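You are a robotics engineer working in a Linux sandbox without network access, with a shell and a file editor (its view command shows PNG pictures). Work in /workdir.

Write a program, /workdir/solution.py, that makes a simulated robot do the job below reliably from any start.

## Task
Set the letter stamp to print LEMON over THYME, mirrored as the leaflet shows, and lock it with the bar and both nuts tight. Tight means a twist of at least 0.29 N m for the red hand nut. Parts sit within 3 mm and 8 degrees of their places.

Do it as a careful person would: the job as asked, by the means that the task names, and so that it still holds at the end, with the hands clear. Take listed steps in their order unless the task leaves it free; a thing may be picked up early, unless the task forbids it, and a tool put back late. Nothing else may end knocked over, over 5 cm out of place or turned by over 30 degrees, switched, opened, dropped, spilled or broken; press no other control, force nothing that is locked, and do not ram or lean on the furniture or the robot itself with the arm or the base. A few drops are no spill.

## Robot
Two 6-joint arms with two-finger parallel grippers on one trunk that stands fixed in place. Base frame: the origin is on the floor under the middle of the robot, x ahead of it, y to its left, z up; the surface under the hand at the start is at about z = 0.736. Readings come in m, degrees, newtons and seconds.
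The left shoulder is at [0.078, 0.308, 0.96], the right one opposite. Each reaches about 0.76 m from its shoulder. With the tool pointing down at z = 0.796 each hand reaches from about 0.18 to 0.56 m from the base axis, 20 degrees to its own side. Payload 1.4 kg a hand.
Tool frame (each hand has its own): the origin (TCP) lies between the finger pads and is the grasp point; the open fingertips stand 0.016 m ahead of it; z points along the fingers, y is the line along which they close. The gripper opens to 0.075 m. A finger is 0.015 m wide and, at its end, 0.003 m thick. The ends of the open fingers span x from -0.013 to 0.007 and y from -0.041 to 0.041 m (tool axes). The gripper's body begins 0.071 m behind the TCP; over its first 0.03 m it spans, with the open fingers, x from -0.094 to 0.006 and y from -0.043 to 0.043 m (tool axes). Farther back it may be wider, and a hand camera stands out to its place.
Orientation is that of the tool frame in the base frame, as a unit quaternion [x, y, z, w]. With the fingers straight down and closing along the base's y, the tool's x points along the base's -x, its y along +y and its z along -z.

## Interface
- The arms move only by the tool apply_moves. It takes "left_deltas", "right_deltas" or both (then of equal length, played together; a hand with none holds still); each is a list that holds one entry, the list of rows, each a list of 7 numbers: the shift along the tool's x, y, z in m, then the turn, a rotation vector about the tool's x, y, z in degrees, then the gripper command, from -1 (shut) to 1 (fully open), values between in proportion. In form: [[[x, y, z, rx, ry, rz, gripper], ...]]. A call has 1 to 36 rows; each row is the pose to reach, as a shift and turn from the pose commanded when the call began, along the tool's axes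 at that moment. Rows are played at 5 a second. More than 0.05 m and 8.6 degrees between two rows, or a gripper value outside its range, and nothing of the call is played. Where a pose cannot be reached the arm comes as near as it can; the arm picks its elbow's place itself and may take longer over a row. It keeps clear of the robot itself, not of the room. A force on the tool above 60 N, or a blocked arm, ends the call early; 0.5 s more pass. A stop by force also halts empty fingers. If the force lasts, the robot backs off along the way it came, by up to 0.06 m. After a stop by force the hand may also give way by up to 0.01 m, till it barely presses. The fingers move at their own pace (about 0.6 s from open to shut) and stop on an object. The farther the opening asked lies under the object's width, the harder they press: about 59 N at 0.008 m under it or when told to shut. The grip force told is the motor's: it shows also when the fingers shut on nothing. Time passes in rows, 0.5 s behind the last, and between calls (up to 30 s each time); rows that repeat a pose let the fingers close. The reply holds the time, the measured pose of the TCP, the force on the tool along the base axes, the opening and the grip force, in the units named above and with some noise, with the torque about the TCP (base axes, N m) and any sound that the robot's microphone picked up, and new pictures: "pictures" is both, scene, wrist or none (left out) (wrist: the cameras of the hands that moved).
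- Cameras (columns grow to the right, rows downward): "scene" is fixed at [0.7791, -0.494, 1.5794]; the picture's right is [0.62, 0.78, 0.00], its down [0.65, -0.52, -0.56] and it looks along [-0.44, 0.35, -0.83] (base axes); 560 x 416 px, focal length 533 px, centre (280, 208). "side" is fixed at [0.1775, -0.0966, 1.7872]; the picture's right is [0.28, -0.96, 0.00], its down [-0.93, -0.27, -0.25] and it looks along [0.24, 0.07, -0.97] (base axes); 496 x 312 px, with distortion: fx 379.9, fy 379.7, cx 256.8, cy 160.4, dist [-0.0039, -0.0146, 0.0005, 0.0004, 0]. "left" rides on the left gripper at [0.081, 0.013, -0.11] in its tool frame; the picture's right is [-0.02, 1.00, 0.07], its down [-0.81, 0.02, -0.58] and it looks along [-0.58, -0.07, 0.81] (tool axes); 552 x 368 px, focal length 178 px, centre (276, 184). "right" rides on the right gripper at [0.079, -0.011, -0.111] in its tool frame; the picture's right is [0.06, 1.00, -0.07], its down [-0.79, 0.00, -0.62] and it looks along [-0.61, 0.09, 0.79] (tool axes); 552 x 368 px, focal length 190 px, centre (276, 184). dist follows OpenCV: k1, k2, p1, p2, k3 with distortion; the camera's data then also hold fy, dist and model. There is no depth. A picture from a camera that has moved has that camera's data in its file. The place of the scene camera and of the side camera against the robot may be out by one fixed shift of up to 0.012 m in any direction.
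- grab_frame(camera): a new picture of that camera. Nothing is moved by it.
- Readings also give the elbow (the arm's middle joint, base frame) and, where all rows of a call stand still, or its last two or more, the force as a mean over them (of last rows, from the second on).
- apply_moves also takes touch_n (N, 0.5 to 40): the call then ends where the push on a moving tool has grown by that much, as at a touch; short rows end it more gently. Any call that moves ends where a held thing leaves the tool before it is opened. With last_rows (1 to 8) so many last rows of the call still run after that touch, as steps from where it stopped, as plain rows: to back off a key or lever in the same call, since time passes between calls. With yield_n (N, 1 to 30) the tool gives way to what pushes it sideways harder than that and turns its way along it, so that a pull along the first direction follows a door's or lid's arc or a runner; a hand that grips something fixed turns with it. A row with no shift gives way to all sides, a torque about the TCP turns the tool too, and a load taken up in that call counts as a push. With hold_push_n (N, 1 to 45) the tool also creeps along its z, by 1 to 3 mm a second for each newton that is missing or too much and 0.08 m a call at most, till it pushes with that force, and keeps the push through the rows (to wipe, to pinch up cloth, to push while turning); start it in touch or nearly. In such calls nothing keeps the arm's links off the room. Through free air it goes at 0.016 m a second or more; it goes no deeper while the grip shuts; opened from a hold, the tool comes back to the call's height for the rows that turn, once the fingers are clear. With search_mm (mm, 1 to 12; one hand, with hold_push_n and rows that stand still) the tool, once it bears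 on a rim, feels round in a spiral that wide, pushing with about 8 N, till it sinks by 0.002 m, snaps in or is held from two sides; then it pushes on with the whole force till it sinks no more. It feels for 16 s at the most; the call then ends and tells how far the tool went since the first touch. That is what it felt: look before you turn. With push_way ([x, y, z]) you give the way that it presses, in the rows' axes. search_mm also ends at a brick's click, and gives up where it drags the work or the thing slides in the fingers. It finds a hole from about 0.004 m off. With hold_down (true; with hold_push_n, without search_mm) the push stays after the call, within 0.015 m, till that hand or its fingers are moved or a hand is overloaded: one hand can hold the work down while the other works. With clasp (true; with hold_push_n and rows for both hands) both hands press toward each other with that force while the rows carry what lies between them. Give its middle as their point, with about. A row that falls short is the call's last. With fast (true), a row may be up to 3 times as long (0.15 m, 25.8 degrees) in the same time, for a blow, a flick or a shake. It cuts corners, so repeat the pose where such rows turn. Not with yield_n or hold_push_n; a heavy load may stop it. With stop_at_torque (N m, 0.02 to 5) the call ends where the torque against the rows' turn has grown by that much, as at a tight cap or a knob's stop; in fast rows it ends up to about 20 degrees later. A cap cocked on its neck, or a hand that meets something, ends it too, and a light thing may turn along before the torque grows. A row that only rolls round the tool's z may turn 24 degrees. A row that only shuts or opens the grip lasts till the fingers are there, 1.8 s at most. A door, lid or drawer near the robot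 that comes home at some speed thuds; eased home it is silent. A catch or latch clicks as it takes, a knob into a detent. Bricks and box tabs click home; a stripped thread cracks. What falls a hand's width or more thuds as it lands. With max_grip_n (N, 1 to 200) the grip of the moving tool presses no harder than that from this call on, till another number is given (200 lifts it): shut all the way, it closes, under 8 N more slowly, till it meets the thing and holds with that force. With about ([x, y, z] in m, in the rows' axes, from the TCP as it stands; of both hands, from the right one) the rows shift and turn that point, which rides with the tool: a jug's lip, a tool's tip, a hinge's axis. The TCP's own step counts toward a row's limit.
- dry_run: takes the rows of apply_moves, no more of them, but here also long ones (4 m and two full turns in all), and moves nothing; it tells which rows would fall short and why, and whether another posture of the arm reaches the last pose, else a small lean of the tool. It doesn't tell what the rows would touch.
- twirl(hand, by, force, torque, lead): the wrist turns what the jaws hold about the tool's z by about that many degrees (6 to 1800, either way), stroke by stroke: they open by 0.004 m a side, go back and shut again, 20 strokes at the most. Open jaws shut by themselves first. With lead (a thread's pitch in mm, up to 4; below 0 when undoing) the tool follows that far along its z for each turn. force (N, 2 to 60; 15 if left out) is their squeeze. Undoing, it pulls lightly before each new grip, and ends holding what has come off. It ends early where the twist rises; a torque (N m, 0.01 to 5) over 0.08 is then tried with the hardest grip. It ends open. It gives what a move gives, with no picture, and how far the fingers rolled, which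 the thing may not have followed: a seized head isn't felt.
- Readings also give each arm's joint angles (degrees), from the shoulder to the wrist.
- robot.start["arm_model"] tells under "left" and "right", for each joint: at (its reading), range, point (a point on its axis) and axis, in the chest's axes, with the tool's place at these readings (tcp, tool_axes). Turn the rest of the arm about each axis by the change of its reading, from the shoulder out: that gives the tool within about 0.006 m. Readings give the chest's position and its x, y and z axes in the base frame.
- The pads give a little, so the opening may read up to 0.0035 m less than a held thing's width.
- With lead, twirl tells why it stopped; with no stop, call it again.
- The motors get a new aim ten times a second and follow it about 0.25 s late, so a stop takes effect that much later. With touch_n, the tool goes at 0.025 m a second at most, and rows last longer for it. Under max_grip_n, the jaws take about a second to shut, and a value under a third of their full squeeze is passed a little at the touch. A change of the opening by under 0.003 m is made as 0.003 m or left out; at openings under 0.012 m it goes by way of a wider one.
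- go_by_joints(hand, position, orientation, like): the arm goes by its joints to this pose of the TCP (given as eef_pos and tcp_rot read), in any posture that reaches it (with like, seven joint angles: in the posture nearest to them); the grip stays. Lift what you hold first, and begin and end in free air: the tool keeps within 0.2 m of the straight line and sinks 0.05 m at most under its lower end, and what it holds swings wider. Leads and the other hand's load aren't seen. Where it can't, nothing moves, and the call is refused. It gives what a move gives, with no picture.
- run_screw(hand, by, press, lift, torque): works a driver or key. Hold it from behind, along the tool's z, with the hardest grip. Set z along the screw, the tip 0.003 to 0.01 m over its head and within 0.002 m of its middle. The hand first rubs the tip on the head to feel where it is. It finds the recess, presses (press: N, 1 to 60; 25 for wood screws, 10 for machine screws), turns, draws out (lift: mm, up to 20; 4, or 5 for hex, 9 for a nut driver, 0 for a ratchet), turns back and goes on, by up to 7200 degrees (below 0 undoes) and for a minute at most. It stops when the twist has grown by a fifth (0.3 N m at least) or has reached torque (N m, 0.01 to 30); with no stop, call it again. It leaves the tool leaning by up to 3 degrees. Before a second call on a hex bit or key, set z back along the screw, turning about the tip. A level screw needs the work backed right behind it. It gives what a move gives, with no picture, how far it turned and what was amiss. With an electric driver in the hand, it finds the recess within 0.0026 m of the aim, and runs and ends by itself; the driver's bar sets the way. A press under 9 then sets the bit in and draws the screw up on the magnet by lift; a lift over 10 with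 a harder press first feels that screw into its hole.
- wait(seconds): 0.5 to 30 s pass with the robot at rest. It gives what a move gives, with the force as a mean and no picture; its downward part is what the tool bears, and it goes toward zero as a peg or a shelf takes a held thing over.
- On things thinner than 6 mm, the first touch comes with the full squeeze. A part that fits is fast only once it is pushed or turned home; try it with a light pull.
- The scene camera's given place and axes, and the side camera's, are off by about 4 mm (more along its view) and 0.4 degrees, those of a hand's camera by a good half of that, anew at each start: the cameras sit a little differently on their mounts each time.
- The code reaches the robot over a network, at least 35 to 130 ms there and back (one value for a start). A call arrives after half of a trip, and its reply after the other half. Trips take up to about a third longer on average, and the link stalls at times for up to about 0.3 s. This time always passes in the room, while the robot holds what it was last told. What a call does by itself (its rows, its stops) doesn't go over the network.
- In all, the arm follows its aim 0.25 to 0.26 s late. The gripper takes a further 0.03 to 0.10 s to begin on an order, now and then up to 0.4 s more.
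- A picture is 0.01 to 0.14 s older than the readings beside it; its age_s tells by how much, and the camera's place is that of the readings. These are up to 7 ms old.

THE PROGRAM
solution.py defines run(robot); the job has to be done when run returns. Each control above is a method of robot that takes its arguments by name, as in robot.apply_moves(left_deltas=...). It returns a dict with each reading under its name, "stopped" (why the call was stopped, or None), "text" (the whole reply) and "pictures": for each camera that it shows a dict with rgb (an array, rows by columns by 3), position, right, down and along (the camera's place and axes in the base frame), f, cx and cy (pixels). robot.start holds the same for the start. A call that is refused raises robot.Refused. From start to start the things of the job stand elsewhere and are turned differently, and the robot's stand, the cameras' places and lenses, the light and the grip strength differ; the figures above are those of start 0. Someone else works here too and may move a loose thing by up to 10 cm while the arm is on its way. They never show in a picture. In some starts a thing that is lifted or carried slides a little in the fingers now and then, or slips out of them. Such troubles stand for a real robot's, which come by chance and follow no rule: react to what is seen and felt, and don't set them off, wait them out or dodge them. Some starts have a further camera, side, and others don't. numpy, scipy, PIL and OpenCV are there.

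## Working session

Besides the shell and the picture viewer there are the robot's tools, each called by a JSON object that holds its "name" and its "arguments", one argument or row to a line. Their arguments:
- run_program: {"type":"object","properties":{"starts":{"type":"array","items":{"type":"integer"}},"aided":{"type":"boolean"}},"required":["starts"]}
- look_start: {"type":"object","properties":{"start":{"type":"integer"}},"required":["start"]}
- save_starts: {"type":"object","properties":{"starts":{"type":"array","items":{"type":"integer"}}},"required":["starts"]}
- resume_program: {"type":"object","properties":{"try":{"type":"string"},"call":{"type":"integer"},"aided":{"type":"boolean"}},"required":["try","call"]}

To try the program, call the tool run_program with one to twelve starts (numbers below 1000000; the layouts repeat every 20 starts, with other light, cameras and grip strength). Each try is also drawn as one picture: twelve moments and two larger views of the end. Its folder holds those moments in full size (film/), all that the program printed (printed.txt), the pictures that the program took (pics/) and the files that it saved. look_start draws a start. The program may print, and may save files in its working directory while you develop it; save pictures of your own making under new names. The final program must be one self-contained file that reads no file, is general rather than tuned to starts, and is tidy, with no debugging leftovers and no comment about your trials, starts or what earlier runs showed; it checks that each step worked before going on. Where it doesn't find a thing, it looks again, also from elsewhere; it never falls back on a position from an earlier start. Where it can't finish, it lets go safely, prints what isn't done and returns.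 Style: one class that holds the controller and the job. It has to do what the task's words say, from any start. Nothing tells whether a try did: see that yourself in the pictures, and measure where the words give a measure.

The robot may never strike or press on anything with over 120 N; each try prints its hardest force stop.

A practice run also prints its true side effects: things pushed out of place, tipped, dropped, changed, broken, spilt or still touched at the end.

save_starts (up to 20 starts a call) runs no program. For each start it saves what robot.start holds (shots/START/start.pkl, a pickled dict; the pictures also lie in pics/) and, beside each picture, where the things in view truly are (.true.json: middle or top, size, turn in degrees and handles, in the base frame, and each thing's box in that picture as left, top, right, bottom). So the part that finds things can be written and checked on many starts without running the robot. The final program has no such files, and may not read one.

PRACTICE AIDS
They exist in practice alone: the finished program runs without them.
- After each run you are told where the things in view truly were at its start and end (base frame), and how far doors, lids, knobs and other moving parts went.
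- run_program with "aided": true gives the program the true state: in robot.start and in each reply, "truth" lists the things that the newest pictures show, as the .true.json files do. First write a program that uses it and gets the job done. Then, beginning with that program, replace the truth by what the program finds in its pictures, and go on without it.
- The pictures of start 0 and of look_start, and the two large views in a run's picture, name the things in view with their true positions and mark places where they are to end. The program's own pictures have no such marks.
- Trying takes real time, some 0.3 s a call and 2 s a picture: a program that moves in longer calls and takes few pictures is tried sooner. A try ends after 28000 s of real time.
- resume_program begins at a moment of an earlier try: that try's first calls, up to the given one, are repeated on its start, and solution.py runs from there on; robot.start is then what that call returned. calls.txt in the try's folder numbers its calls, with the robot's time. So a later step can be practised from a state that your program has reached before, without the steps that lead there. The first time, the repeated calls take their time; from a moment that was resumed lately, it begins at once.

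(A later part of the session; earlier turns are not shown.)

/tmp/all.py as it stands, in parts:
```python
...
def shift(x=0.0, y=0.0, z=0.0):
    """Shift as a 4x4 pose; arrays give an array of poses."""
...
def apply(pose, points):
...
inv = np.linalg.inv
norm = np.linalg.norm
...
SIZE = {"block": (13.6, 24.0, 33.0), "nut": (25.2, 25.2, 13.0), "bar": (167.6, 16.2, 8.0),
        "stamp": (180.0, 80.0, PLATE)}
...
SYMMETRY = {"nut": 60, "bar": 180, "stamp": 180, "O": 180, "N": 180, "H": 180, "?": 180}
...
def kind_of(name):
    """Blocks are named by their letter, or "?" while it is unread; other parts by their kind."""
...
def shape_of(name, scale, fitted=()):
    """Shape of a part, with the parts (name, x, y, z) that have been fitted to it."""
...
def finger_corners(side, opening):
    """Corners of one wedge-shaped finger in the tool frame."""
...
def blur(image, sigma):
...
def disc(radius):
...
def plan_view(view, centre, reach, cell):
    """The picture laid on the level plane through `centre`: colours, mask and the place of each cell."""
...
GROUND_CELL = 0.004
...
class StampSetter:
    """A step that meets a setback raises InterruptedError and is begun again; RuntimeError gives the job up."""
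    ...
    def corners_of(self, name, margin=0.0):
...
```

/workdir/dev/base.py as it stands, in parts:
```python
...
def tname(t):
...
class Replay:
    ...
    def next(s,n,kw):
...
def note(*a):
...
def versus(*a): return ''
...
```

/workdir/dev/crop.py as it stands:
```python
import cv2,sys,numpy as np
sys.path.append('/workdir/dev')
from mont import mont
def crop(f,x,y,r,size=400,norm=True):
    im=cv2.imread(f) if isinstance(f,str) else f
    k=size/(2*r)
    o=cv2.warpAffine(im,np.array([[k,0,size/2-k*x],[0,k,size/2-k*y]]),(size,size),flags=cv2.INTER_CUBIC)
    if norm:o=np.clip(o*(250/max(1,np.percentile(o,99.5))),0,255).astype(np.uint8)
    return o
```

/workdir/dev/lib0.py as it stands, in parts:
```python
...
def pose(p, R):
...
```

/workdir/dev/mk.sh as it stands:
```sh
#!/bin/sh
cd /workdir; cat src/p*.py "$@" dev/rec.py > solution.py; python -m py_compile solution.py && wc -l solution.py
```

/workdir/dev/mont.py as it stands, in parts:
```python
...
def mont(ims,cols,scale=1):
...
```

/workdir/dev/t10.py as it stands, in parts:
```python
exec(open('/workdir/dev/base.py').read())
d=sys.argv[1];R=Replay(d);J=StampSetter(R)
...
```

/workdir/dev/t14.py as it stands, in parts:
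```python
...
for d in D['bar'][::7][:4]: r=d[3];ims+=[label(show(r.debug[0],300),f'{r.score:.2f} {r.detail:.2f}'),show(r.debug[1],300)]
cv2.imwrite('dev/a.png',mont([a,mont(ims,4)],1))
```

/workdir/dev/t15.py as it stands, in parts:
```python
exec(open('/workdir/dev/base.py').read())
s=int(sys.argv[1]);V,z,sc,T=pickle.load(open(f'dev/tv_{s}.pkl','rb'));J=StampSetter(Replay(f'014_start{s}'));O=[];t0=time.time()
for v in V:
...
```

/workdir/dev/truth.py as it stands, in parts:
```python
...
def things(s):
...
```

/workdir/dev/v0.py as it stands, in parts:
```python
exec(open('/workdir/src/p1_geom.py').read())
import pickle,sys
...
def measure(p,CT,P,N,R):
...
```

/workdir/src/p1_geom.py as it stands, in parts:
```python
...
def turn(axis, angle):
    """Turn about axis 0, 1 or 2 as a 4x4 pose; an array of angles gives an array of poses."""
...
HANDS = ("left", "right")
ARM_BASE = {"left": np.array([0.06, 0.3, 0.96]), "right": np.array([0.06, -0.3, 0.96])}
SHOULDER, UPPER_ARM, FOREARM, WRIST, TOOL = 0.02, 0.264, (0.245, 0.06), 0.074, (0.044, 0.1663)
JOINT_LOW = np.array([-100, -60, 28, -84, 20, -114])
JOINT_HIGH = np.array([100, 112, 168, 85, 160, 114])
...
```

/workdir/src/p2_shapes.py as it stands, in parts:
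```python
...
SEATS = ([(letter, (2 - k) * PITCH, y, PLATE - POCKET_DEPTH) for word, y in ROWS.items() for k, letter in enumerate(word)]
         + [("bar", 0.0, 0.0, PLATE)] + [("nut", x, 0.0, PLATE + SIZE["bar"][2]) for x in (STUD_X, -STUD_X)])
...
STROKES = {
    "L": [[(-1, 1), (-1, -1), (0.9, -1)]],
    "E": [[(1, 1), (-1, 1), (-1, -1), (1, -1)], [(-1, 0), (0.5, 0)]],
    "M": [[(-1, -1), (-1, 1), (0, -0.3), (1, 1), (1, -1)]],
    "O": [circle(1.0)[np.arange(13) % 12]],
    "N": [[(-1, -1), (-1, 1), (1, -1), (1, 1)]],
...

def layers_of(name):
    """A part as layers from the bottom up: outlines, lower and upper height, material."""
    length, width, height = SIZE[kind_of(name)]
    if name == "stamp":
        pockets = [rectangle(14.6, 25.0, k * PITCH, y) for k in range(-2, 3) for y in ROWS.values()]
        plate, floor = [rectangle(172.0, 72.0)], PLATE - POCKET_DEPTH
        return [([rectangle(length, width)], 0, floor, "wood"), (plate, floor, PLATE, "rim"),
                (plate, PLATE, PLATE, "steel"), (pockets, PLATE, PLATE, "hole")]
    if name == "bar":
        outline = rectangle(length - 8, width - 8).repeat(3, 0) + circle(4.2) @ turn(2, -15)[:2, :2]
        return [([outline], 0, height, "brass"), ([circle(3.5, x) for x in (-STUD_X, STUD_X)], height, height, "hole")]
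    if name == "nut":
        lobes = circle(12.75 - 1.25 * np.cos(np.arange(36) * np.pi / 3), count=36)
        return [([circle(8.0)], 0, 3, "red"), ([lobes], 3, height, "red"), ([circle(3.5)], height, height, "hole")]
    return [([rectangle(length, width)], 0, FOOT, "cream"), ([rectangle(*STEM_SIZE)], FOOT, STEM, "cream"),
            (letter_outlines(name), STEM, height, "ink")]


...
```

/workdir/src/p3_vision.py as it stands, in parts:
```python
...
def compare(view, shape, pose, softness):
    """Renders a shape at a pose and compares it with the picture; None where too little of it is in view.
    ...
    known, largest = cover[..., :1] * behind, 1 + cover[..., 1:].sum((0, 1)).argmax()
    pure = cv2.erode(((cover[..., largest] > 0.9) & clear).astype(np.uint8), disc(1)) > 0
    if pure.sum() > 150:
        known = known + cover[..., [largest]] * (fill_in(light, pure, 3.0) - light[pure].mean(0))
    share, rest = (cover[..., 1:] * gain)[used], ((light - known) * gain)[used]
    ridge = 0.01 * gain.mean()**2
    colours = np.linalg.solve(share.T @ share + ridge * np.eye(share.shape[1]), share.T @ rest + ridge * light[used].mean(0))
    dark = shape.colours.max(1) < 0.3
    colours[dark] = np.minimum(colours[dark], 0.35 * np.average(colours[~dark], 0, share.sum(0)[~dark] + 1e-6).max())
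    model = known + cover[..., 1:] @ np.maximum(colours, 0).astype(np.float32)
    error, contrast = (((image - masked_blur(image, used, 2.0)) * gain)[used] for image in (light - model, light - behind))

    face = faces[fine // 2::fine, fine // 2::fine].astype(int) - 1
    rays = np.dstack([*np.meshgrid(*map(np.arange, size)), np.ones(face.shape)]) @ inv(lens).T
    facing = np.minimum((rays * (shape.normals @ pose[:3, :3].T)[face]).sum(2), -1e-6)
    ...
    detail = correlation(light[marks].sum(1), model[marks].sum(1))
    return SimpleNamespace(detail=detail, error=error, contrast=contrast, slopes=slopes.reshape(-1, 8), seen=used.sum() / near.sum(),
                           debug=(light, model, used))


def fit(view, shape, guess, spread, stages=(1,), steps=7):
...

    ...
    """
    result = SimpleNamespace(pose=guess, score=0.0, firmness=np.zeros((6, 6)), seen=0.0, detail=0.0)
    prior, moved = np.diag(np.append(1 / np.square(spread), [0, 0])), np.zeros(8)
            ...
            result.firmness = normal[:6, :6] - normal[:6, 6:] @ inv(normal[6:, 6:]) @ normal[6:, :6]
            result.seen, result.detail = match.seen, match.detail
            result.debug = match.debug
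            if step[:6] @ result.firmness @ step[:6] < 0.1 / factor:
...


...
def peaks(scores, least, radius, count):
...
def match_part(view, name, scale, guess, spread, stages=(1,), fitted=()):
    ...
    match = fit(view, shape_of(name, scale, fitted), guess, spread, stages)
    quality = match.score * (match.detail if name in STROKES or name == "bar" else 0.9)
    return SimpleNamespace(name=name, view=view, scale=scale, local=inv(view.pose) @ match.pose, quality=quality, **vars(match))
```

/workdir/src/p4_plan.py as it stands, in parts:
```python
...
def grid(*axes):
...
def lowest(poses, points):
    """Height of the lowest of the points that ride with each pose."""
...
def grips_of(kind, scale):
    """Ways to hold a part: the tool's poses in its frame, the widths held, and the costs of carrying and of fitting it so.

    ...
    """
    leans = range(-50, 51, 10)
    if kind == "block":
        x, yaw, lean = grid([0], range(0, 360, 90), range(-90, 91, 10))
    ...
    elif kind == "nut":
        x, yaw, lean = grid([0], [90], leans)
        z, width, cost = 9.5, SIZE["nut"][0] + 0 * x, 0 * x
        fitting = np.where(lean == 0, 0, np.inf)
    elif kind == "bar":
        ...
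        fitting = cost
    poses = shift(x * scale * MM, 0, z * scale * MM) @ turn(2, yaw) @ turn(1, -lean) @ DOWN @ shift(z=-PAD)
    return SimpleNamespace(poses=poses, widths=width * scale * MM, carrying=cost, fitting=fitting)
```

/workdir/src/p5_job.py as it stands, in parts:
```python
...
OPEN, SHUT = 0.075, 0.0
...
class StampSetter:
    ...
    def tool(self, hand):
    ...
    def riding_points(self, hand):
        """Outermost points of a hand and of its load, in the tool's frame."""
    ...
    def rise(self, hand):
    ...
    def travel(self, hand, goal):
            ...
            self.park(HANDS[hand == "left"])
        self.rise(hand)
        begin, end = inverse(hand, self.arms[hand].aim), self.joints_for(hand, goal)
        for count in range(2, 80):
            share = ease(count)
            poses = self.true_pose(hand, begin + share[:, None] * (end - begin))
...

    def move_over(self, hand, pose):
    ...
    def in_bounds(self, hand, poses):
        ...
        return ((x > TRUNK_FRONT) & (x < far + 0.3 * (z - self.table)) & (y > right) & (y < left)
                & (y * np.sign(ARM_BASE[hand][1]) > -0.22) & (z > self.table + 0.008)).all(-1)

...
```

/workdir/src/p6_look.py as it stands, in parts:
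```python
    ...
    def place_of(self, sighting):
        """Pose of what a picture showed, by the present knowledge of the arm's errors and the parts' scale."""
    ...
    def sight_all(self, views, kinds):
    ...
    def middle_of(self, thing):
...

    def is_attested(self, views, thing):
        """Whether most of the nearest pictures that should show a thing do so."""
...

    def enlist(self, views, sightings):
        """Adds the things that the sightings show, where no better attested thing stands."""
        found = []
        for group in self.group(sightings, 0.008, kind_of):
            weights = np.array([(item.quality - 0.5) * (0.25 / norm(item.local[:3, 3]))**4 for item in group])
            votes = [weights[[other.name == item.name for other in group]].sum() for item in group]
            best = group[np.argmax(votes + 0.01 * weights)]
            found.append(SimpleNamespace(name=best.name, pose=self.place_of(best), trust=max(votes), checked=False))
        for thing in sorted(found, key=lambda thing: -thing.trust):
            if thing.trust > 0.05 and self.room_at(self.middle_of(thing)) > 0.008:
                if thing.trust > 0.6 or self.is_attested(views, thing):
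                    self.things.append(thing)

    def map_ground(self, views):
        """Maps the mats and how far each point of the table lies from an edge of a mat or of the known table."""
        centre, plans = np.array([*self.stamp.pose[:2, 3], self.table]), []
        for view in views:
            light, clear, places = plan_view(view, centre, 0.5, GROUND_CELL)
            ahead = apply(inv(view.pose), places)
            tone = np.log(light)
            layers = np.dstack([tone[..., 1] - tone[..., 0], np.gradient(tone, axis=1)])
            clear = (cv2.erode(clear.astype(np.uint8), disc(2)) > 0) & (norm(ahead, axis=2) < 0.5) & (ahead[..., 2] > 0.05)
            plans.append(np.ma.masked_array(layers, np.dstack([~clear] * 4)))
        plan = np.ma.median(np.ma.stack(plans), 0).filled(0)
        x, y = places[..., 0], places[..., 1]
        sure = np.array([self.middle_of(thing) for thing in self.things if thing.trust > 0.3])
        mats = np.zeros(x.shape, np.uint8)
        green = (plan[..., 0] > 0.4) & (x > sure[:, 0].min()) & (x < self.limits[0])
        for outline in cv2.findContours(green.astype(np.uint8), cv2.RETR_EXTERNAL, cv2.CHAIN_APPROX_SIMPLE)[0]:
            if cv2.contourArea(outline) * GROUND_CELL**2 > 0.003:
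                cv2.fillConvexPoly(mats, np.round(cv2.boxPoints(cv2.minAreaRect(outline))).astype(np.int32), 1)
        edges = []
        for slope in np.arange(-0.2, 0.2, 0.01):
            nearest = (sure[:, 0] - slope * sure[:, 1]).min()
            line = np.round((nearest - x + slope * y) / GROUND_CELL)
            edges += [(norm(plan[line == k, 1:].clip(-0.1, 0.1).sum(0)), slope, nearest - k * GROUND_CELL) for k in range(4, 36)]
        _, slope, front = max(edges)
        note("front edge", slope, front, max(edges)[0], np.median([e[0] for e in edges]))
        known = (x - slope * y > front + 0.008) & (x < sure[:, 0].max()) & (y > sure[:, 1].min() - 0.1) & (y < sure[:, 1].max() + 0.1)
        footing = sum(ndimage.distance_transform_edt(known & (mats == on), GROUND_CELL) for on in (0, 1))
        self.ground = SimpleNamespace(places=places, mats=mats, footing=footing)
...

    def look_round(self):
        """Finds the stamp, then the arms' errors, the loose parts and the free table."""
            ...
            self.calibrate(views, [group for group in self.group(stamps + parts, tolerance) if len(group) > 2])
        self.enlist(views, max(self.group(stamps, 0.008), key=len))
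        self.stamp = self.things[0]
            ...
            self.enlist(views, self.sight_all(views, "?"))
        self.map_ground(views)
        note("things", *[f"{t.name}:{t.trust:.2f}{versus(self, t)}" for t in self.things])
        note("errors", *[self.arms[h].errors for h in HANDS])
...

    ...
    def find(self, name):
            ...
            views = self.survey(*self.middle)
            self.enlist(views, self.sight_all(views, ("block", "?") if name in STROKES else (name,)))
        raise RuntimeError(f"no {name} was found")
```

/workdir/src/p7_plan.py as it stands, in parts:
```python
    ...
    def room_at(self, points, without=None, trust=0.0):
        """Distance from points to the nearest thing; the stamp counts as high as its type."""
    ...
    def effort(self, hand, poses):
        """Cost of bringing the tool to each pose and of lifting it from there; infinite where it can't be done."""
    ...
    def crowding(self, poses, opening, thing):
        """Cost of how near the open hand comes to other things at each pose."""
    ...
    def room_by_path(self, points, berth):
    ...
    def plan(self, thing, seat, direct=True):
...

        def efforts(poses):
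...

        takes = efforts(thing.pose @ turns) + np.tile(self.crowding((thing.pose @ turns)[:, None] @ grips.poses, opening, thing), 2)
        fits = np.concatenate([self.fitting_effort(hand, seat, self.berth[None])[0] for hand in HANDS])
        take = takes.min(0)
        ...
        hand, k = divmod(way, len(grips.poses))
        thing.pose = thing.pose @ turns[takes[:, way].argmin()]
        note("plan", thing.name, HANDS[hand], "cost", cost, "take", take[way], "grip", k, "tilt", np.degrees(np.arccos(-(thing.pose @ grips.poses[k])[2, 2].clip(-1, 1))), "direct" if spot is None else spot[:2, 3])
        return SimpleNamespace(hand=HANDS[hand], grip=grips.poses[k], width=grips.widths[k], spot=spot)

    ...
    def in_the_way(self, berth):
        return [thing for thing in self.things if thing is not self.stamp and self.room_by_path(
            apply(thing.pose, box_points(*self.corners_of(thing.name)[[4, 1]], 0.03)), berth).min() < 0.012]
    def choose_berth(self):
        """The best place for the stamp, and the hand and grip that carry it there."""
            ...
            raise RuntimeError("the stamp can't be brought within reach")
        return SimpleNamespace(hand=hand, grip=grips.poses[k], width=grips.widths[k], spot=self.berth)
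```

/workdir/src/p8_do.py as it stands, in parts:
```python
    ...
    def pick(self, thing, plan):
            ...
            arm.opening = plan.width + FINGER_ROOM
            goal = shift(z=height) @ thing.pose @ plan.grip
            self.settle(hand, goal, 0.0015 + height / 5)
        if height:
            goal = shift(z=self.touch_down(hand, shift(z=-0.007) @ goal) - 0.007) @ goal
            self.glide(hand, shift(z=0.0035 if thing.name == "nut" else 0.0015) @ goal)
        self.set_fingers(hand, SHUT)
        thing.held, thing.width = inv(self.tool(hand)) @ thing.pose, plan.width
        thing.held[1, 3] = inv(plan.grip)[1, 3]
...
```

```bash
cd /workdir && cat > dev/t17.py <<'EOF'
exec(open('/workdir/dev/base.py').read())
import warnings;warnings.simplefilter('ignore')
ims=[]
for s in(14,17,3,1):
    if s in(14,17): S=pickle.load(open(f'dev/st_{s}.pkl','rb'));V,z=S['views'],S['table'];TH=[(t.name,t.pose[:3,3]) for t in S['things']]
    else: V,z,sc,T=pickle.load(open(f'dev/tv_{s}.pkl','rb'));TH=[(tname(t),t['centre']) for t in T]
    A=[]
    for v in V:
        l,c,p=plan_view(v,np.array([.5,0,z+.008]),.5,.004);a=apply(inv(v.pose),p);d=norm(a,axis=2)
        c=(cv2.erode(c.astype(np.uint8),disc(2))>0)&(d<.45)&(a[...,2]>.05)
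        t=(255+40*np.log(l)).clip(0,255).astype(np.uint8);dev=blur(cv2.absdiff(t,cv2.medianBlur(t,15)).max(2).astype(np.float32)/40,1).clip(0,1)
        dev[~c]=np.nan;A.append(dev)
    M=blur(np.nan_to_num(np.nanmedian(A,0)),1.5)
    im=cv2.applyColorMap(cv2.resize(np.rot90((M*400).clip(0,255).astype(np.uint8)[:,55:205]),None,fx=2.4,fy=2.4),cv2.COLORMAP_TURBO)
    for n,q in TH:
        r,c=round((.5-q[1])/.004),round(q[0]/.004);cv2.putText(im,f'{n} {M[r,c]:.2f}',(int(r*2.4)+5,int((204-c)*2.4)-5),0,.35,(255,255,255))
    ims.append(im)
cv2.imwrite('dev/a.png',mont(ims,2))
EOF
python dev/t17.py
```

```text
(no output)
```

View /workdir/dev/a.png

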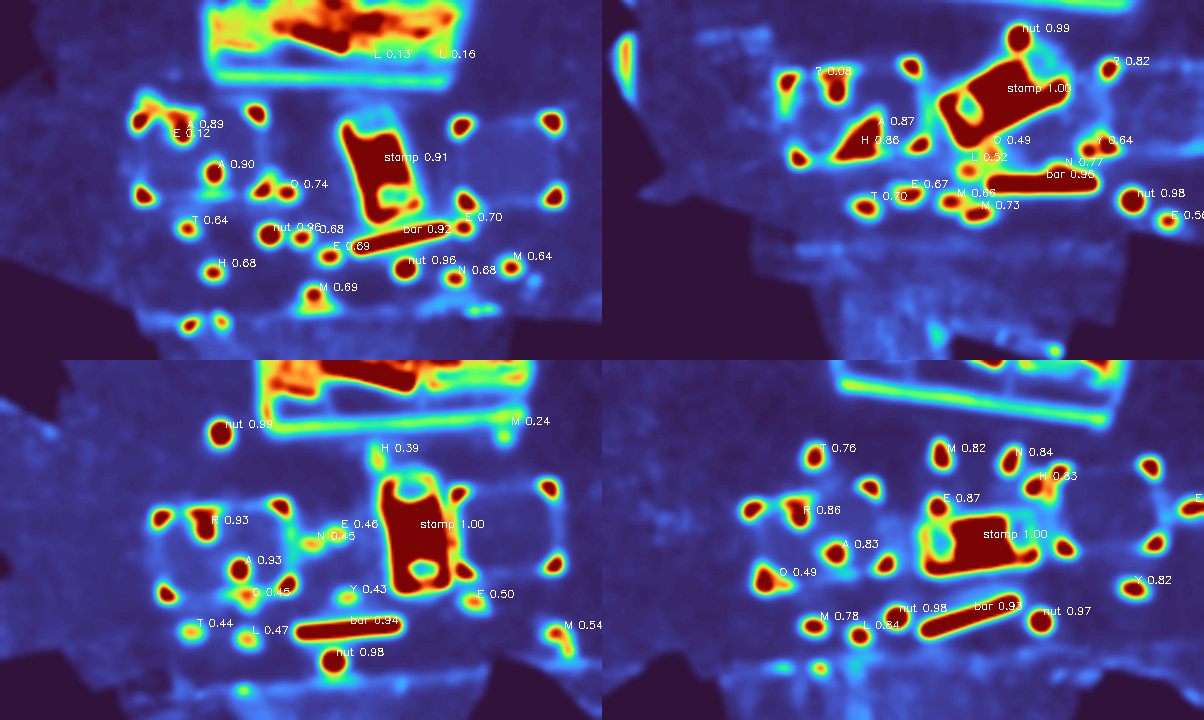

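```bash
cd /workdir && cat > dev/t16.py <<'EOF'
exec(open('/workdir/dev/base.py').read())
O=sum((pickle.load(open(f'dev/k_{s}.pkl','rb')) for s in(1,13,14,17,3,6)),[])
for kind in('block','nut','bar'):
  for tr in(1,0):
    C=[]
    for k in O:
        if kind_of(k.name)==kind and (k.truth==k.name)==tr:
            m=shape_of(k.name,k.scale).colours.max(1)>=.3;c=np.average(k.colours[m],0,k.areas[m]).clip(1e-3);C.append([*np.log(c[[0,2]]/c[1]),np.log(c.max()/k.med.max())])
    print(kind,tr,*np.percentile(C,[0,3,50,97,100],axis=0).T)
EOF
python dev/t16.py
```

```text
block 1 [-0.12 -0.08  0.16  0.32  0.34] [-0.68 -0.63 -0.34 -0.14 -0.05] [-1.6  -1.13 -0.49  0.08  0.39]
block 0 [-0.89 -0.75  0.1   0.56  2.18] [-2.73 -0.63 -0.26  0.05  0.41] [-4.46 -4.13 -0.34  0.41  1.36]
nut 1 [1.54 1.58 2.2  2.93 3.18] [-2.29 -0.77  0.34  0.66  0.78] [-1.29 -0.97 -0.45  0.02  0.19]
nut 0 [1.02 1.05 1.62 2.19 2.22] [-0.2  -0.18  0.12  0.42  0.44] [-1.32 -1.31 -1.04 -0.78 -0.76]
bar 1 [0.11 0.13 0.44 0.82 0.86] [-2.62 -2.57 -1.84 -1.26 -1.2 ] [-0.87 -0.69 -0.08  0.7   0.82]
bar 0 [0.3  0.3  0.49 0.73 0.77] [-2.32 -2.28 -1.56 -1.01 -0.84] [-0.48 -0.46 -0.23  0.54  0.55]
```

```bash
cd /workdir && python - <<'EOF'
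p='src/p2_shapes.py';s=open(p).read()
s=s.replace('''

def layers_of''','''

# Least and most that a part's red and blue may be against its green, as logarithms.
TINT = {"block": [(-0.35, -0.95), (0.65, 0.25)], "nut": [(1.1, -3), (5, 2)], "bar": [(-0.2, -4), (1.3, -0.7)],
        "stamp": [(-1, -1), (1, 1)]}


def layers_of''',1).replace('}\n\n\n# Least','}\n\n# Least')
open(p,'w').write(s)
p='src/p3_vision.py';s=open(p).read()
s=s.replace('''    colours[dark] = np.minimum(colours[dark], 0.35 * np.average(colours[~dark], 0, share.sum(0)[~dark] + 1e-6).max())
''','''    body = np.average(colours[~dark], 0, share.sum(0)[~dark] + 1e-6).clip(0.001)
    colours[dark] = np.minimum(colours[dark], 0.35 * body.max())
''')
s=s.replace('''    return SimpleNamespace(detail=detail, error=error, contrast=contrast, slopes=slopes.reshape(-1, 8), seen=used.sum() / near.sum(),
                           debug=(light, model, used))''','''    compare.debug = (light, model, used)  #dev
    return SimpleNamespace(error=error, contrast=contrast, slopes=slopes.reshape(-1, 8), seen=used.sum() / near.sum(),
                           detail=detail, tint=np.log(body[::2] / body[1]))''')
s=s.replace("seen=0.0, detail=0.0)","seen=0.0, detail=0.0, tint=np.zeros(2))")
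s=s.replace("result.seen, result.detail = match.seen, match.detail\n            result.debug = match.debug","result.seen, result.detail, result.tint = match.seen, match.detail, match.tint\n            result.debug = compare.debug  #dev")
s=s.replace('''    quality = match.score * (match.detail if name in STROKES or name == "bar" else 0.9)
''','''    least, most = TINT[kind_of(name)]
    quality = match.score * (match.detail if name in STROKES or name == "bar" else 0.9)
    quality *= ((match.tint > least) & (match.tint < most)).all()
''')
s+='''

def mosaic(views, centre, cell, measure):
    """Median over the views of a measure that is taken on the logarithm of their plan views, and the cells' places."""
    plans = []
    for view in views:
        light, clear, places = plan_view(view, centre, 0.5, cell)
        ahead, values = apply(inv(view.pose), places), np.atleast_3d(measure(np.log(light)))
        clear = (cv2.erode(clear.astype(np.uint8), disc(2)) > 0) & (norm(ahead, axis=2) < 0.48) & (ahead[..., 2] > 0.05)
        plans.append(np.ma.masked_array(values, np.broadcast_to(~clear[..., None], values.shape)))
    return np.ma.median(np.ma.stack(plans), 0).filled(0).squeeze(), places


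def standing_out(tone):
    """How much each cell differs from its surroundings; straight edges don't count."""
    levels = (255 + 40 * tone).clip(0, 255).astype(np.uint8)
    return blur(cv2.absdiff(levels, cv2.medianBlur(levels, 15)).max(2) / 40, 1.0).clip(0, 1)
'''
open(p,'w').write(s)

p='src/p6_look.py';s=open(p).read()
a=s.index('    def is_attested');b=s.index('    def enlist')
s=s[:a]+s[b:]
a=s.index('    def enlist');b=s.index('    def look_round')
s=s[:a]+'''    def enlist(self, views, sightings):
        """Adds the things that the sightings show, and as unread blocks of no trust whatever else stands out."""
        clutter, places = mosaic(views, np.array([*self.middle, self.table + 0.008]), GROUND_CELL, standing_out)
        clutter, found = blur(clutter, 1.5), []
        for group in self.group(sightings, 0.008, kind_of):
            weights = np.array([(item.quality - 0.5) * (0.25 / norm(item.local[:3, 3]))**4 for item in group])
            votes = [weights[[other.name == item.name for other in group]].sum() for item in group]
            best = group[np.argmax(votes + 0.01 * weights)]
            if max(votes) > 0.6 or self.ground_at(clutter, self.place_of(best)[:3, 3]) > 0.2:
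                found.append(SimpleNamespace(name=best.name, pose=self.place_of(best), trust=max(votes), checked=False))
        found.sort(key=lambda thing: (thing.name != "stamp", -thing.trust))
        found += [SimpleNamespace(name="?", pose=shift(*places[at][:2], self.table), trust=0.0, checked=False)
                  for at in peaks(clutter, 0.25, 3, 80)]
        for thing in found:
            x, y = thing.pose[:2, 3] - self.middle
            if self.room_at(self.middle_of(thing), trust=-1) > 0.008 and (thing.trust > 0.3 or -0.25 < x < 0.18 and abs(y) < 0.45):
                self.things.append(thing)

    def map_ground(self, views):
        """Maps the mats and how far each point of the table lies from an edge of a mat or of the known table."""
        plan, places = mosaic(views, np.array([*self.middle, self.table]), GROUND_CELL,
                              lambda tone: np.dstack([tone[..., 1] - tone[..., 0], np.gradient(tone, axis=1)]))
        x, y = places[..., 0], places[..., 1]
        sure = np.array([self.middle_of(thing) for thing in self.things if thing.trust > 0.3])
        low, high = sure.min(0), sure.max(0)
        mats = np.zeros(x.shape, np.uint8)
        green = (plan[..., 0] > 0.4) & (x > low[0]) & (x < self.limits[0])
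        for outline in cv2.findContours(green.astype(np.uint8), cv2.RETR_EXTERNAL, cv2.CHAIN_APPROX_SIMPLE)[0]:
            if cv2.contourArea(outline) * GROUND_CELL**2 > 0.003:
                cv2.fillConvexPoly(mats, np.round(cv2.boxPoints(cv2.minAreaRect(outline))).astype(np.int32), 1)
        edges = []
        for slope in np.arange(-0.2, 0.2, 0.01):
            nearest = (sure[:, 0] - slope * sure[:, 1]).min()
            line = np.round((nearest - x + slope * y) / GROUND_CELL)
            edges += [(norm(plan[line == k, 1:].clip(-0.1, 0.1).sum(0)), slope, nearest - k * GROUND_CELL) for k in range(4, 36)]
        _, slope, front = max(edges)
        note("front edge", slope, front, max(edges)[0], np.median([e[0] for e in edges]))
        known = (x - slope * y > front + 0.008) & (x < high[0]) & (y > low[1] - 0.1) & (y < high[1] + 0.1)
        footing = sum(ndimage.distance_transform_edt(known & (mats == on), GROUND_CELL) for on in (0, 1))
        self.ground = SimpleNamespace(places=places, mats=mats, footing=footing)

    def ground_at(self, layer, points):
        """Values of a map of the table at the given points."""
        cells = np.round((points[..., :2] - self.middle) / GROUND_CELL * [1, -1]).astype(int) + len(layer) // 2
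        return layer[cells[..., 1].clip(0, len(layer) - 1), cells[..., 0].clip(0, len(layer) - 1)]

'''+s[b:]
a=s.index('        self.enlist(views, max(');b=s.index('        self.map_ground(views)')
s=s[:a]+'''        self.enlist(views, max(self.group(stamps, 0.008), key=len) + parts)
        self.stamp = self.things[0]
'''+s[b:]
s=s.replace('''self.enlist(views, self.sight_all(views, ("block", "?") if name in STROKES else (name,)))''','''self.enlist(views, self.sight_all(views, [kind_of(name)]))''')
s=s.replace('''*[f"{t.name}:{t.trust:.2f}{versus(self, t)}" for t in self.things])''','''*[f"{t.name}:{t.trust:.2f}{versus(self, t)}" for t in self.things if t.trust or "FALSE" not in versus(self, t)], len(self.things))''')
open(p,'w').write(s)
p='src/p7_plan.py';s=open(p).read()
s=s.replace("if thing is not self.stamp and self.room_by_path(","if thing is not self.stamp and thing.trust and self.room_by_path(")
open(p,'w').write(s)
EOF
sh dev/par.sh dev/t10.py 015_start14 015_start17 | cut -c1-900 | grep -v calib
cat > dev/t20.py <<'EOF'
exec(open('/workdir/dev/base.py').read())
def load(f,k=-1):
    J=StampSetter.__new__(StampSetter)
    if 'runs' in f:
        F=open(f+'/states.pkl','rb');S=[]
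        try:
            while 1:S.append(pickle.load(F))
        except EOFError: vars(J).update([s for c,s in S if c<=k or k<0][-1])
    else: vars(J).update(pickle.load(open(f,'rb')))
    return J
def draw(J,extra=()):
    im=np.dstack([(J.ground.footing>0)*200]*3).astype(np.uint8);im[J.ground.mats>0]=(90,160,90);im=cv2.resize(im,None,fx=2.5,fy=2.5)
    for n,P,col in [(t.name,t.pose,(255,0,0) if t.trust else (150,150,150)) for t in J.things]+[(n,P,(0,0,255)) for n,P in extra]:
        c=(((apply(P,J.corners_of(n))[:,:2]-J.middle)/GROUND_CELL*[1,-1]+125.5)*2.5).astype(np.int32);cv2.polylines(im,[cv2.convexHull(c)],True,col)
    return np.ascontiguousarray(np.rot90(im[:,120:480]))
if __name__=='__main__':
  ims=[]
  for s in sys.argv[1:]:
    J=load(f'dev/st_{s}.pkl');t0=time.time();p=J.choose_berth();print(time.time()-t0);E=[('stamp',p.spot)]
    for t in J.things[1:]:
        if t.trust>.15 and t.name not in 'AR':
            t0=time.time()
            try: r=J.plan(t,next(s for s in SEATS if s[0]==t.name));E+=[(t.name,r.spot)]*(r.spot is not None)
            except RuntimeError as e: print(e,t.pose[:2,3])
    print(time.time()-t0);ims.append(draw(J,E))
  cv2.imwrite('dev/a.png',mont(ims,2))
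EOF
python dev/t20.py 14 17
```

```text
spot 2.98
front edge -0.05 0.29 37.5 1.4600000381469727
things stamp:2.80(stamp 0,-8) bar:2.37(bar 2,2) nut:2.00(nut 1,2) T:1.68(T 1,2) M:1.68(M 1,6) E:1.59(E 1,-3) Y:1.49(Y 3,3) nut:1.33(nut 2,1) A:1.30(A 1,-3) M:1.10(M 3,6) E:1.07(E 2,-1) N:0.70(N 1,-4) H:0.69(H 2,-5) O:0.67(O 2,2) L:0.09(FALSE) A:0.06(R 2,0) T:0.05(FALSE) T:0.04(FALSE) 31
errors [0.19, -1.17, 0.61, 0.84, 1.87, 1.83, -0.18, -1.65, -0.19, 0.29, -1.48, 2.48, -0.64, -0.13, 0.25, 0.23] [-0.17, -1.76, 1.25, 1.04, 0.32, 0.72, -0.5, -1.51, -0.89, -0.41, -3.1, -0.21, -1.08, 0.21, -0.2, -0.05]
cpu 39.008648299
spot 3.18
front edge 0.0 0.4 36.20000076293945 1.7100000381469727
things stamp:2.96(stamp 0,-8) bar:2.29(bar 2,1) L:1.68(L 9,-4) Y:1.51(Y 3,1) M:1.39(M 2,3) nut:1.36(nut 4,0) O:1.27(O 9,2) nut:1.23(nut 1,3) M:1.23(M 3,2) N:1.21(N 2,-1) T:1.20(T 8,-1) A:1.10(A 3,-1) E:0.82(E 8,-2) H:0.61(H 3,-4) R:0.37(R 9,-4) E:0.20(E 7,-5) L:0.03(FALSE) 29
errors [3.0, 1.26, -0.33, 4.22, 1.3, 0.12, 0.74, -0.98, -0.1, -0.56, 0.82, -1.9, -2.16, 0.06, 0.07, 0.02] [1.69, 0.09, 0.54, -2.72, -0.08, 2.14, -0.45, -1.26, 0.66, -0.2, -2.22, -1.83, -2.24, 0.22, 0.03, 0.09]
cpu 40.357132558
berth 14.32 work [4.31] [0.45, -0.14] 90.0 from [0.54, -0.13] 17.7 right 115 ['bar', 'L', 'T']
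7.625280380249023
plan bar right cost 4.66 take 4.22 grip 49 tilt 4.92 direct
plan nut right cost 0.69 take 0.56 grip 5 tilt 4.61 direct
plan T left cost 4.31 take 0.0 grip 66 tilt 2.42 [0.36, 0.03]
plan M right cost 0.3 take 0.02 grip 10 tilt 8.59 direct
plan E right cost 0.54 take 0.26 grip 11 tilt 20.75 direct
plan Y right cost 0.32 take 0.04 grip 10 tilt 11.37 direct
plan nut right cost 0.14 take 0.01 grip 5 tilt 4.65 direct
plan M right cost 0.67 take 0.39 grip 10 tilt 10.01 direct
plan E right cost 1.21 take 0.05 grip 46 tilt 11.92 direct
plan N right cost 0.31 take 0.04 grip 10 tilt 10.84 direct
plan H right cost 0.45 take 0.17 grip 11 tilt 20.96 direct
plan O left cost 4.55 take 0.12 grip 11 tilt 19.71 [0.36, 0.03]
0.3636956214904785
berth 27.9 work [8.85] [0.49, -0.25] 100.0 from [0.65, -0.17] 118.06 right 272 ['bar', 'L', 'Y', 'O', 'N', 'L']
6.666547536849976
plan bar right cost 1.19 take 1.13 grip 50 tilt 10.55 direct
plan L right cost 26.21 take 21.19 grip 51 tilt 39.37 [0.52, -0.45]
plan Y right cost 0.34 take 0.06 grip 10 tilt 10.82 direct
plan M right cost 0.31 take 0.03 grip 10 tilt 10.23 direct
plan nut right cost 0.0 take 0.0 grip 5 tilt 3.5 direct
plan O right cost 15.69 take 10.42 grip 14 tilt 50.11 [0.52, -0.45]
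the nut is out of reach [ 0.75 -0.19]
plan M right cost 0.82 take 0.12 grip 47 tilt 1.52 direct
plan N right cost 0.63 take 0.35 grip 10 tilt 10.3 direct
plan T left cost 4.45 take 0.0 grip 66 tilt 1.16 [0.46, 0.07]
plan E right cost 2.05 take 0.11 grip 49 tilt 19.4 direct
plan H left cost 5.39 take 0.35 grip 30 tilt 20.54 [0.44, -0.01]
plan E right cost 0.29 take 0.01 grip 10 tilt 6.85 direct
0.02981281280517578
```

View /workdir/dev/a.png

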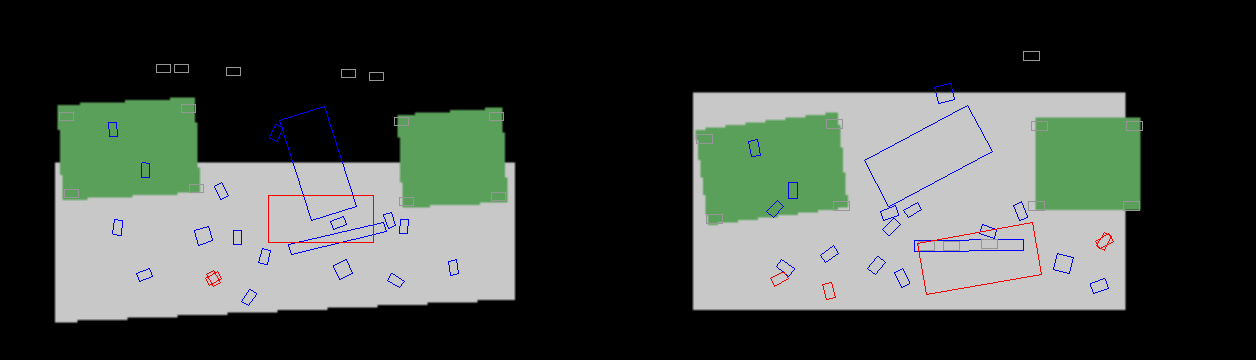

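```bash
cd /workdir && grep -h -E "op 0.02[0-9]+ [1-9][0-9]" runs/00[6789]_start0/printed.txt | sed -E 's/ cmd .* op/ op/' | cut -c1-70 | awk 'NR%3==0' | head -30; grep -h "truth" runs/00[678]_start0/printed.txt | grep nut | cut -c1-120 | awk 'NR%2==0' | head -24
```

```text
26  right t 60.5 op 0.0224 59.1 
    truth nut [0.28, -0.268, 0.818] 25.0 1 [0.812, 0.824] tcp [0.2797, -0.2665, 0.8281]
    truth nut [0.382, -0.184, 0.794] 13.0 0 [0.788, 0.8] tcp [0.3816, -0.1817, 0.8047]
    truth nut [0.384, -0.183, 0.79] 13.0 1 [0.784, 0.796] tcp [0.3832, -0.1802, 0.8002]
    truth nut [0.383, -0.183, 0.785] 13.0 0 [0.779, 0.791] tcp [0.3824, -0.1802, 0.7948]
    truth nut [0.392, -0.178, 0.784] -75.0 0 [0.778, 0.79] tcp [0.3918, -0.1772, 0.7911]
    truth nut [0.397, -0.183, 0.784] -75.0 0 [0.778, 0.79] tcp [0.3952, -0.1866, 0.7913]
    truth nut [0.397, -0.192, 0.784] -76.0 0 [0.778, 0.79] tcp [0.3962, -0.1877, 0.7914]
```

```bash
cd /workdir && python - <<'EOF'
p='src/p4_plan.py';s=open(p).read()
s=s.replace('''    leans = range(-50, 51, 10)
''','''    leans, back = [-50, -40, -30, -20, -10, 0, 10, 20, 30, 38, 44, 49], 0
''')
s=s.replace('''        x, yaw, lean = grid([0], [90], leans)
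        z, width, cost = 9.5, SIZE["nut"][0] + 0 * x, 0 * x
        fitting = np.where(lean == 0, 0, np.inf)''','''        x, yaw, lean, back = grid([0], [90], leans, [0, 0.004, 0.008])
        z, width, cost = 9.5, SIZE["nut"][0] + 0 * x, (back / 0.003)**2
        fitting = np.where((lean == 0) & (back == 0), 0, np.inf)''')
s=s.replace("@ turn(2, yaw) @ turn(1, -lean)","@ turn(2, yaw) @ shift(-back) @ turn(1, -lean)")
open(p,'w').write(s)
p='src/p1_geom.py';s=open(p).read()
s=s.replace("[-100, -60, 28,","[-100, -60, 24,")
open(p,'w').write(s)
p='src/p5_job.py';s=open(p).read()
s=s.replace("(z > self.table + 0.008)","(z > self.table)")
open(p,'w').write(s)
p='src/p6_look.py';s=open(p).read()
s=s.replace("if self.room_at(self.middle_of(thing), trust=-1) > 0.008 and (thing.trust > 0.3 or -0.25 < x < 0.18 and abs(y) < 0.45):","room = self.room_at(thing.pose[:3, 3], trust=-1)\n            if room > 0.004 if thing.trust > 0.3 else room > 0.011 and -0.25 < x < 0.18 and abs(y) < 0.45:")
s=s.replace("low, high = sure.min(0), sure.max(0)","low, high = sure.min(0), np.maximum(sure.max(0), self.middle_of(self.stamp) + 0.09)\n        self.limits[0] = high[0] + 0.025")
open(p,'w').write(s)
p='src/p7_plan.py';s=open(p).read()
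s=s.replace('''        takes = efforts(thing.pose @ turns) + np.tile(self.crowding((thing.pose @ turns)[:, None] @ grips.poses, opening, thing), 2)
''','''        slacks = np.array([0, -10, 10, -20, 20] if thing.name != "bar" and thing.pose[2, 2] > 0.7 else [0])
        starts = (thing.pose @ turns[:, None] @ turn(2, slacks)).reshape(-1, 4, 4)
        takes = efforts(starts) + np.tile(slacks / 7, len(turns))[:, None]**2
        which, ways = np.nonzero(np.isfinite(takes))
        takes[which, ways] += self.crowding(starts[which] @ grips.poses[ways % len(grips.poses)], opening, thing)
''')
s=s.replace('''        thing.pose = thing.pose @ turns[takes[:, way].argmin()]
''','''        same, slack = divmod(takes[:, way].argmin(), len(slacks))
        thing.pose = thing.pose @ turns[same]
''')
s=s.replace('''return SimpleNamespace(hand=HANDS[hand], grip=grips.poses[k], width=grips.widths[k], spot=spot)''','''return SimpleNamespace(hand=HANDS[hand], grip=grips.poses[k], slack=slacks[slack], width=grips.widths[k], spot=spot)''')
s=s.replace('"grip", k, "tilt"','"grip", k, "slack", slacks[slack], "tilt"')
s=s.replace("grip=grips.poses[k], width=grips.widths[k], spot=self.berth","grip=grips.poses[k], slack=0, width=grips.widths[k], spot=self.berth")
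open(p,'w').write(s)
p='src/p8_do.py';s=open(p).read()
s=s.replace('''        self.rise(hand)
        arm.opening = OPEN
        self.move_over(hand, thing.pose @ plan.grip)
        for height in (0.025, 0.005 if lowest(thing.pose @ plan.grip, self.riding_points(hand)) < self.table + 0.012 else 0):''','''        grip = turn(2, plan.slack) @ plan.grip
        low = lowest(thing.pose @ grip, finger_corners(1, 0)) - lowest(thing.pose, self.corners_of(thing.name))
        self.rise(hand)
        arm.opening = OPEN
        self.move_over(hand, thing.pose @ grip)
        for height in (0.025, 0.007 - low if low < 0.008 else 0):''')
s=s.replace("goal = shift(z=height) @ thing.pose @ plan.grip","goal = shift(z=height) @ thing.pose @ grip")
s=s.replace("        if height:\n","        if low < 0.008:\n")
s=s.replace("inv(self.tool(hand)) @ thing.pose, plan.width","inv(self.tool(hand)) @ thing.pose @ turn(2, plan.slack), plan.width")
open(p,'w').write(s)
EOF
cat > dev/t21.py <<'EOF'
__name__='x';exec(open('/workdir/dev/t20.py').read())
from truth import things
QUIET=True
for s in range(20):
    J=load('dev/st_14.pkl');T=[t for t in things(s) if tname(t)!='mat'];st=T[0] if tname(T[0])=='stamp' else [t for t in T if tname(t)=='stamp'][0]
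    for a in J.arms.values():a.errors*=0
    J.scale=st['size'][0]/.18;J.table=st['foot_top_z'][0]
    J.things=[SimpleNamespace(name=tname(t),pose=shift(*t['centre'][:2],t['foot_top_z'][0])@turn(2,t['yaw']),trust=1) for t in T]
    J.limits=[max(st['centre'][0]+.09,max(t['centre'][0] for t in T))+.025,st['centre'][1]-.48,st['centre'][1]+.48];o=[]
    for t in J.things:
        if t.name in'AR':continue
        g=grips_of(kind_of(t.name),J.scale);tu=turn(2,np.arange(0,360,SYMMETRY.get(t.name,360)));sl=np.array([0,-10,10,-20,20] if t.name not in('bar','stamp') else[0]);P=(t.pose@tu[:,None]@turn(2,sl))[:,:,None]@g.poses
        c=np.min([J.effort(h,P) for h in HANDS],0)+g.carrying+(sl/7)[:,None]**2;m=np.isfinite(c);cr=0*np.nan_to_num(c);cr[m]=J.crowding(P[m],g.widths.max()+.016,t);k=np.unravel_index((c+cr).argmin(),c.shape)
        if (c+cr)[k]>3:o.append(f'{t.name} r{min(norm((t.pose[:3,3]-b)[:2]) for b in ARM_BASE.values()):.3f} {c[k]:.1f}+{cr[k]:.1f} s{sl[k[1]]}')
    print(s,' | '.join(o))
EOF
python dev/t21.py; sh dev/mk.sh
```

```text
0 nut r0.360 inf+0.0 s0
1 E r0.567 2.8+8.5 s10 | M r0.639 2.8+161.7 s-10
2 O r0.669 2.9+1032.1 s10
3 H r0.618 8.6+149.5 s-20
4 
5 
6 
7 T r0.610 9.0+0.7 s20
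8 
9 
10 
11 
12 Y r0.649 9.2+0.0 s20 | nut r0.677 10.8+32.5 s-10
13 M r0.619 9.9+0.0 s-20 | nut r0.601 2.7+0.5 s-10
14 
15 
16 
17 nut r0.689 9.5+579.1 s20
18 nut r0.580 8.4+5.9 s-20
19 
1491 solution.py
```

{"name": "run_program", "arguments": {
  "starts": [0],
  "aided": true
}}

```text
start 0: the program ran to its end; ended at 282 s after 185 calls; force stops 0; side effects: ls type8 is still touched; picture: runs/016_start0/film.png
truly, at the start (base frame, m): letter stamp block middle [0.448, -0.168, 0.759], turned 13.0 degrees; letter l block middle [0.328, -0.05, 0.752], turned 63.0 degrees; letter e block middle [0.446, 0.005, 0.752], turned -38.0 degrees; letter m block middle [0.471, -0.073, 0.752], turned 161.0 degrees; letter o block middle [0.52, -0.031, 0.752], turned 110.0 degrees; letter n block middle [0.423, 0.264, 0.756], turned 131.0 degrees; letter t block middle [0.41, -0.036, 0.752], turned -160.0 degrees; letter h block middle [0.328, 0.016, 0.752], turned -36.0 degrees; letter y block middle [0.556, 0.106, 0.752], turned -44.0 degrees; letter m block middle [0.509, -0.432, 0.752], turned -114.0 degrees; letter e block middle [0.339, -0.328, 0.752], turned 88.0 degrees; brass lock bar middle [0.266, -0.101, 0.74], turned -86.0 degrees; red hand nut middle [0.418, 0.339, 0.742], turned 141.0 degrees; red hand nut middle [0.277, -0.267, 0.742], turned 25.0 degrees; short type mat middle [0.446, -0.315, 0.738], turned -90.0 degrees; letter r block middle [0.48, 0.185, 0.756], turned -88.0 degrees
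truly, at the end (base frame, m): letter stamp block middle [0.383, -0.131, 0.759], turned -20.0 degrees; letter l block middle [0.425, -0.132, 0.772], turned -99.0 degrees; letter e block middle [0.398, -0.122, 0.781], turned -21.0 degrees; letter m block middle [0.425, -0.33, 0.756], turned 74.0 degrees; letter o block middle [0.52, -0.031, 0.752], turned 110.0 degrees; letter n block middle [0.423, 0.264, 0.756], turned 131.0 degrees; letter t block middle [0.41, -0.036, 0.752], turned -160.0 degrees; letter h block middle [0.328, 0.016, 0.752], turned -36.0 degrees; letter y block middle [0.556, 0.106, 0.752], turned -44.0 degrees; letter m block middle [0.416, -0.113, 0.872], turned -33.0 degrees; letter e block middle [0.339, -0.328, 0.752], turned 88.0 degrees; brass lock bar middle [0.266, -0.101, 0.74], turned -86.0 degrees; red hand nut middle [0.418, 0.339, 0.742], turned 141.0 degrees; red hand nut middle [0.277, -0.267, 0.742], turned 25.0 degrees; short type mat middle [0.446, -0.315, 0.738], turned -90.0 degrees; letter a block middle [0.41, 0.135, 0.756], turned -95.0 degrees
~~^^^^
  File "solution.py", line 1441, in run
    StampSetter(robot).work()
    ~~~~~~~~~~~~~~~~~~~~~~~^^
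  File "solution.py", line 1436, in work
    self.persist(self.fit_part, seat)
    ~~~~~~~~~~~~^^^^^^^^^^^^^^^^^^^^^
  File "solution.py", line 1427, in persist
    self.recover()
    ~~~~~~~~~~~~^^
  File "solution.py", line 1416, in recover
    raise RuntimeError("held")
RuntimeError: held
```

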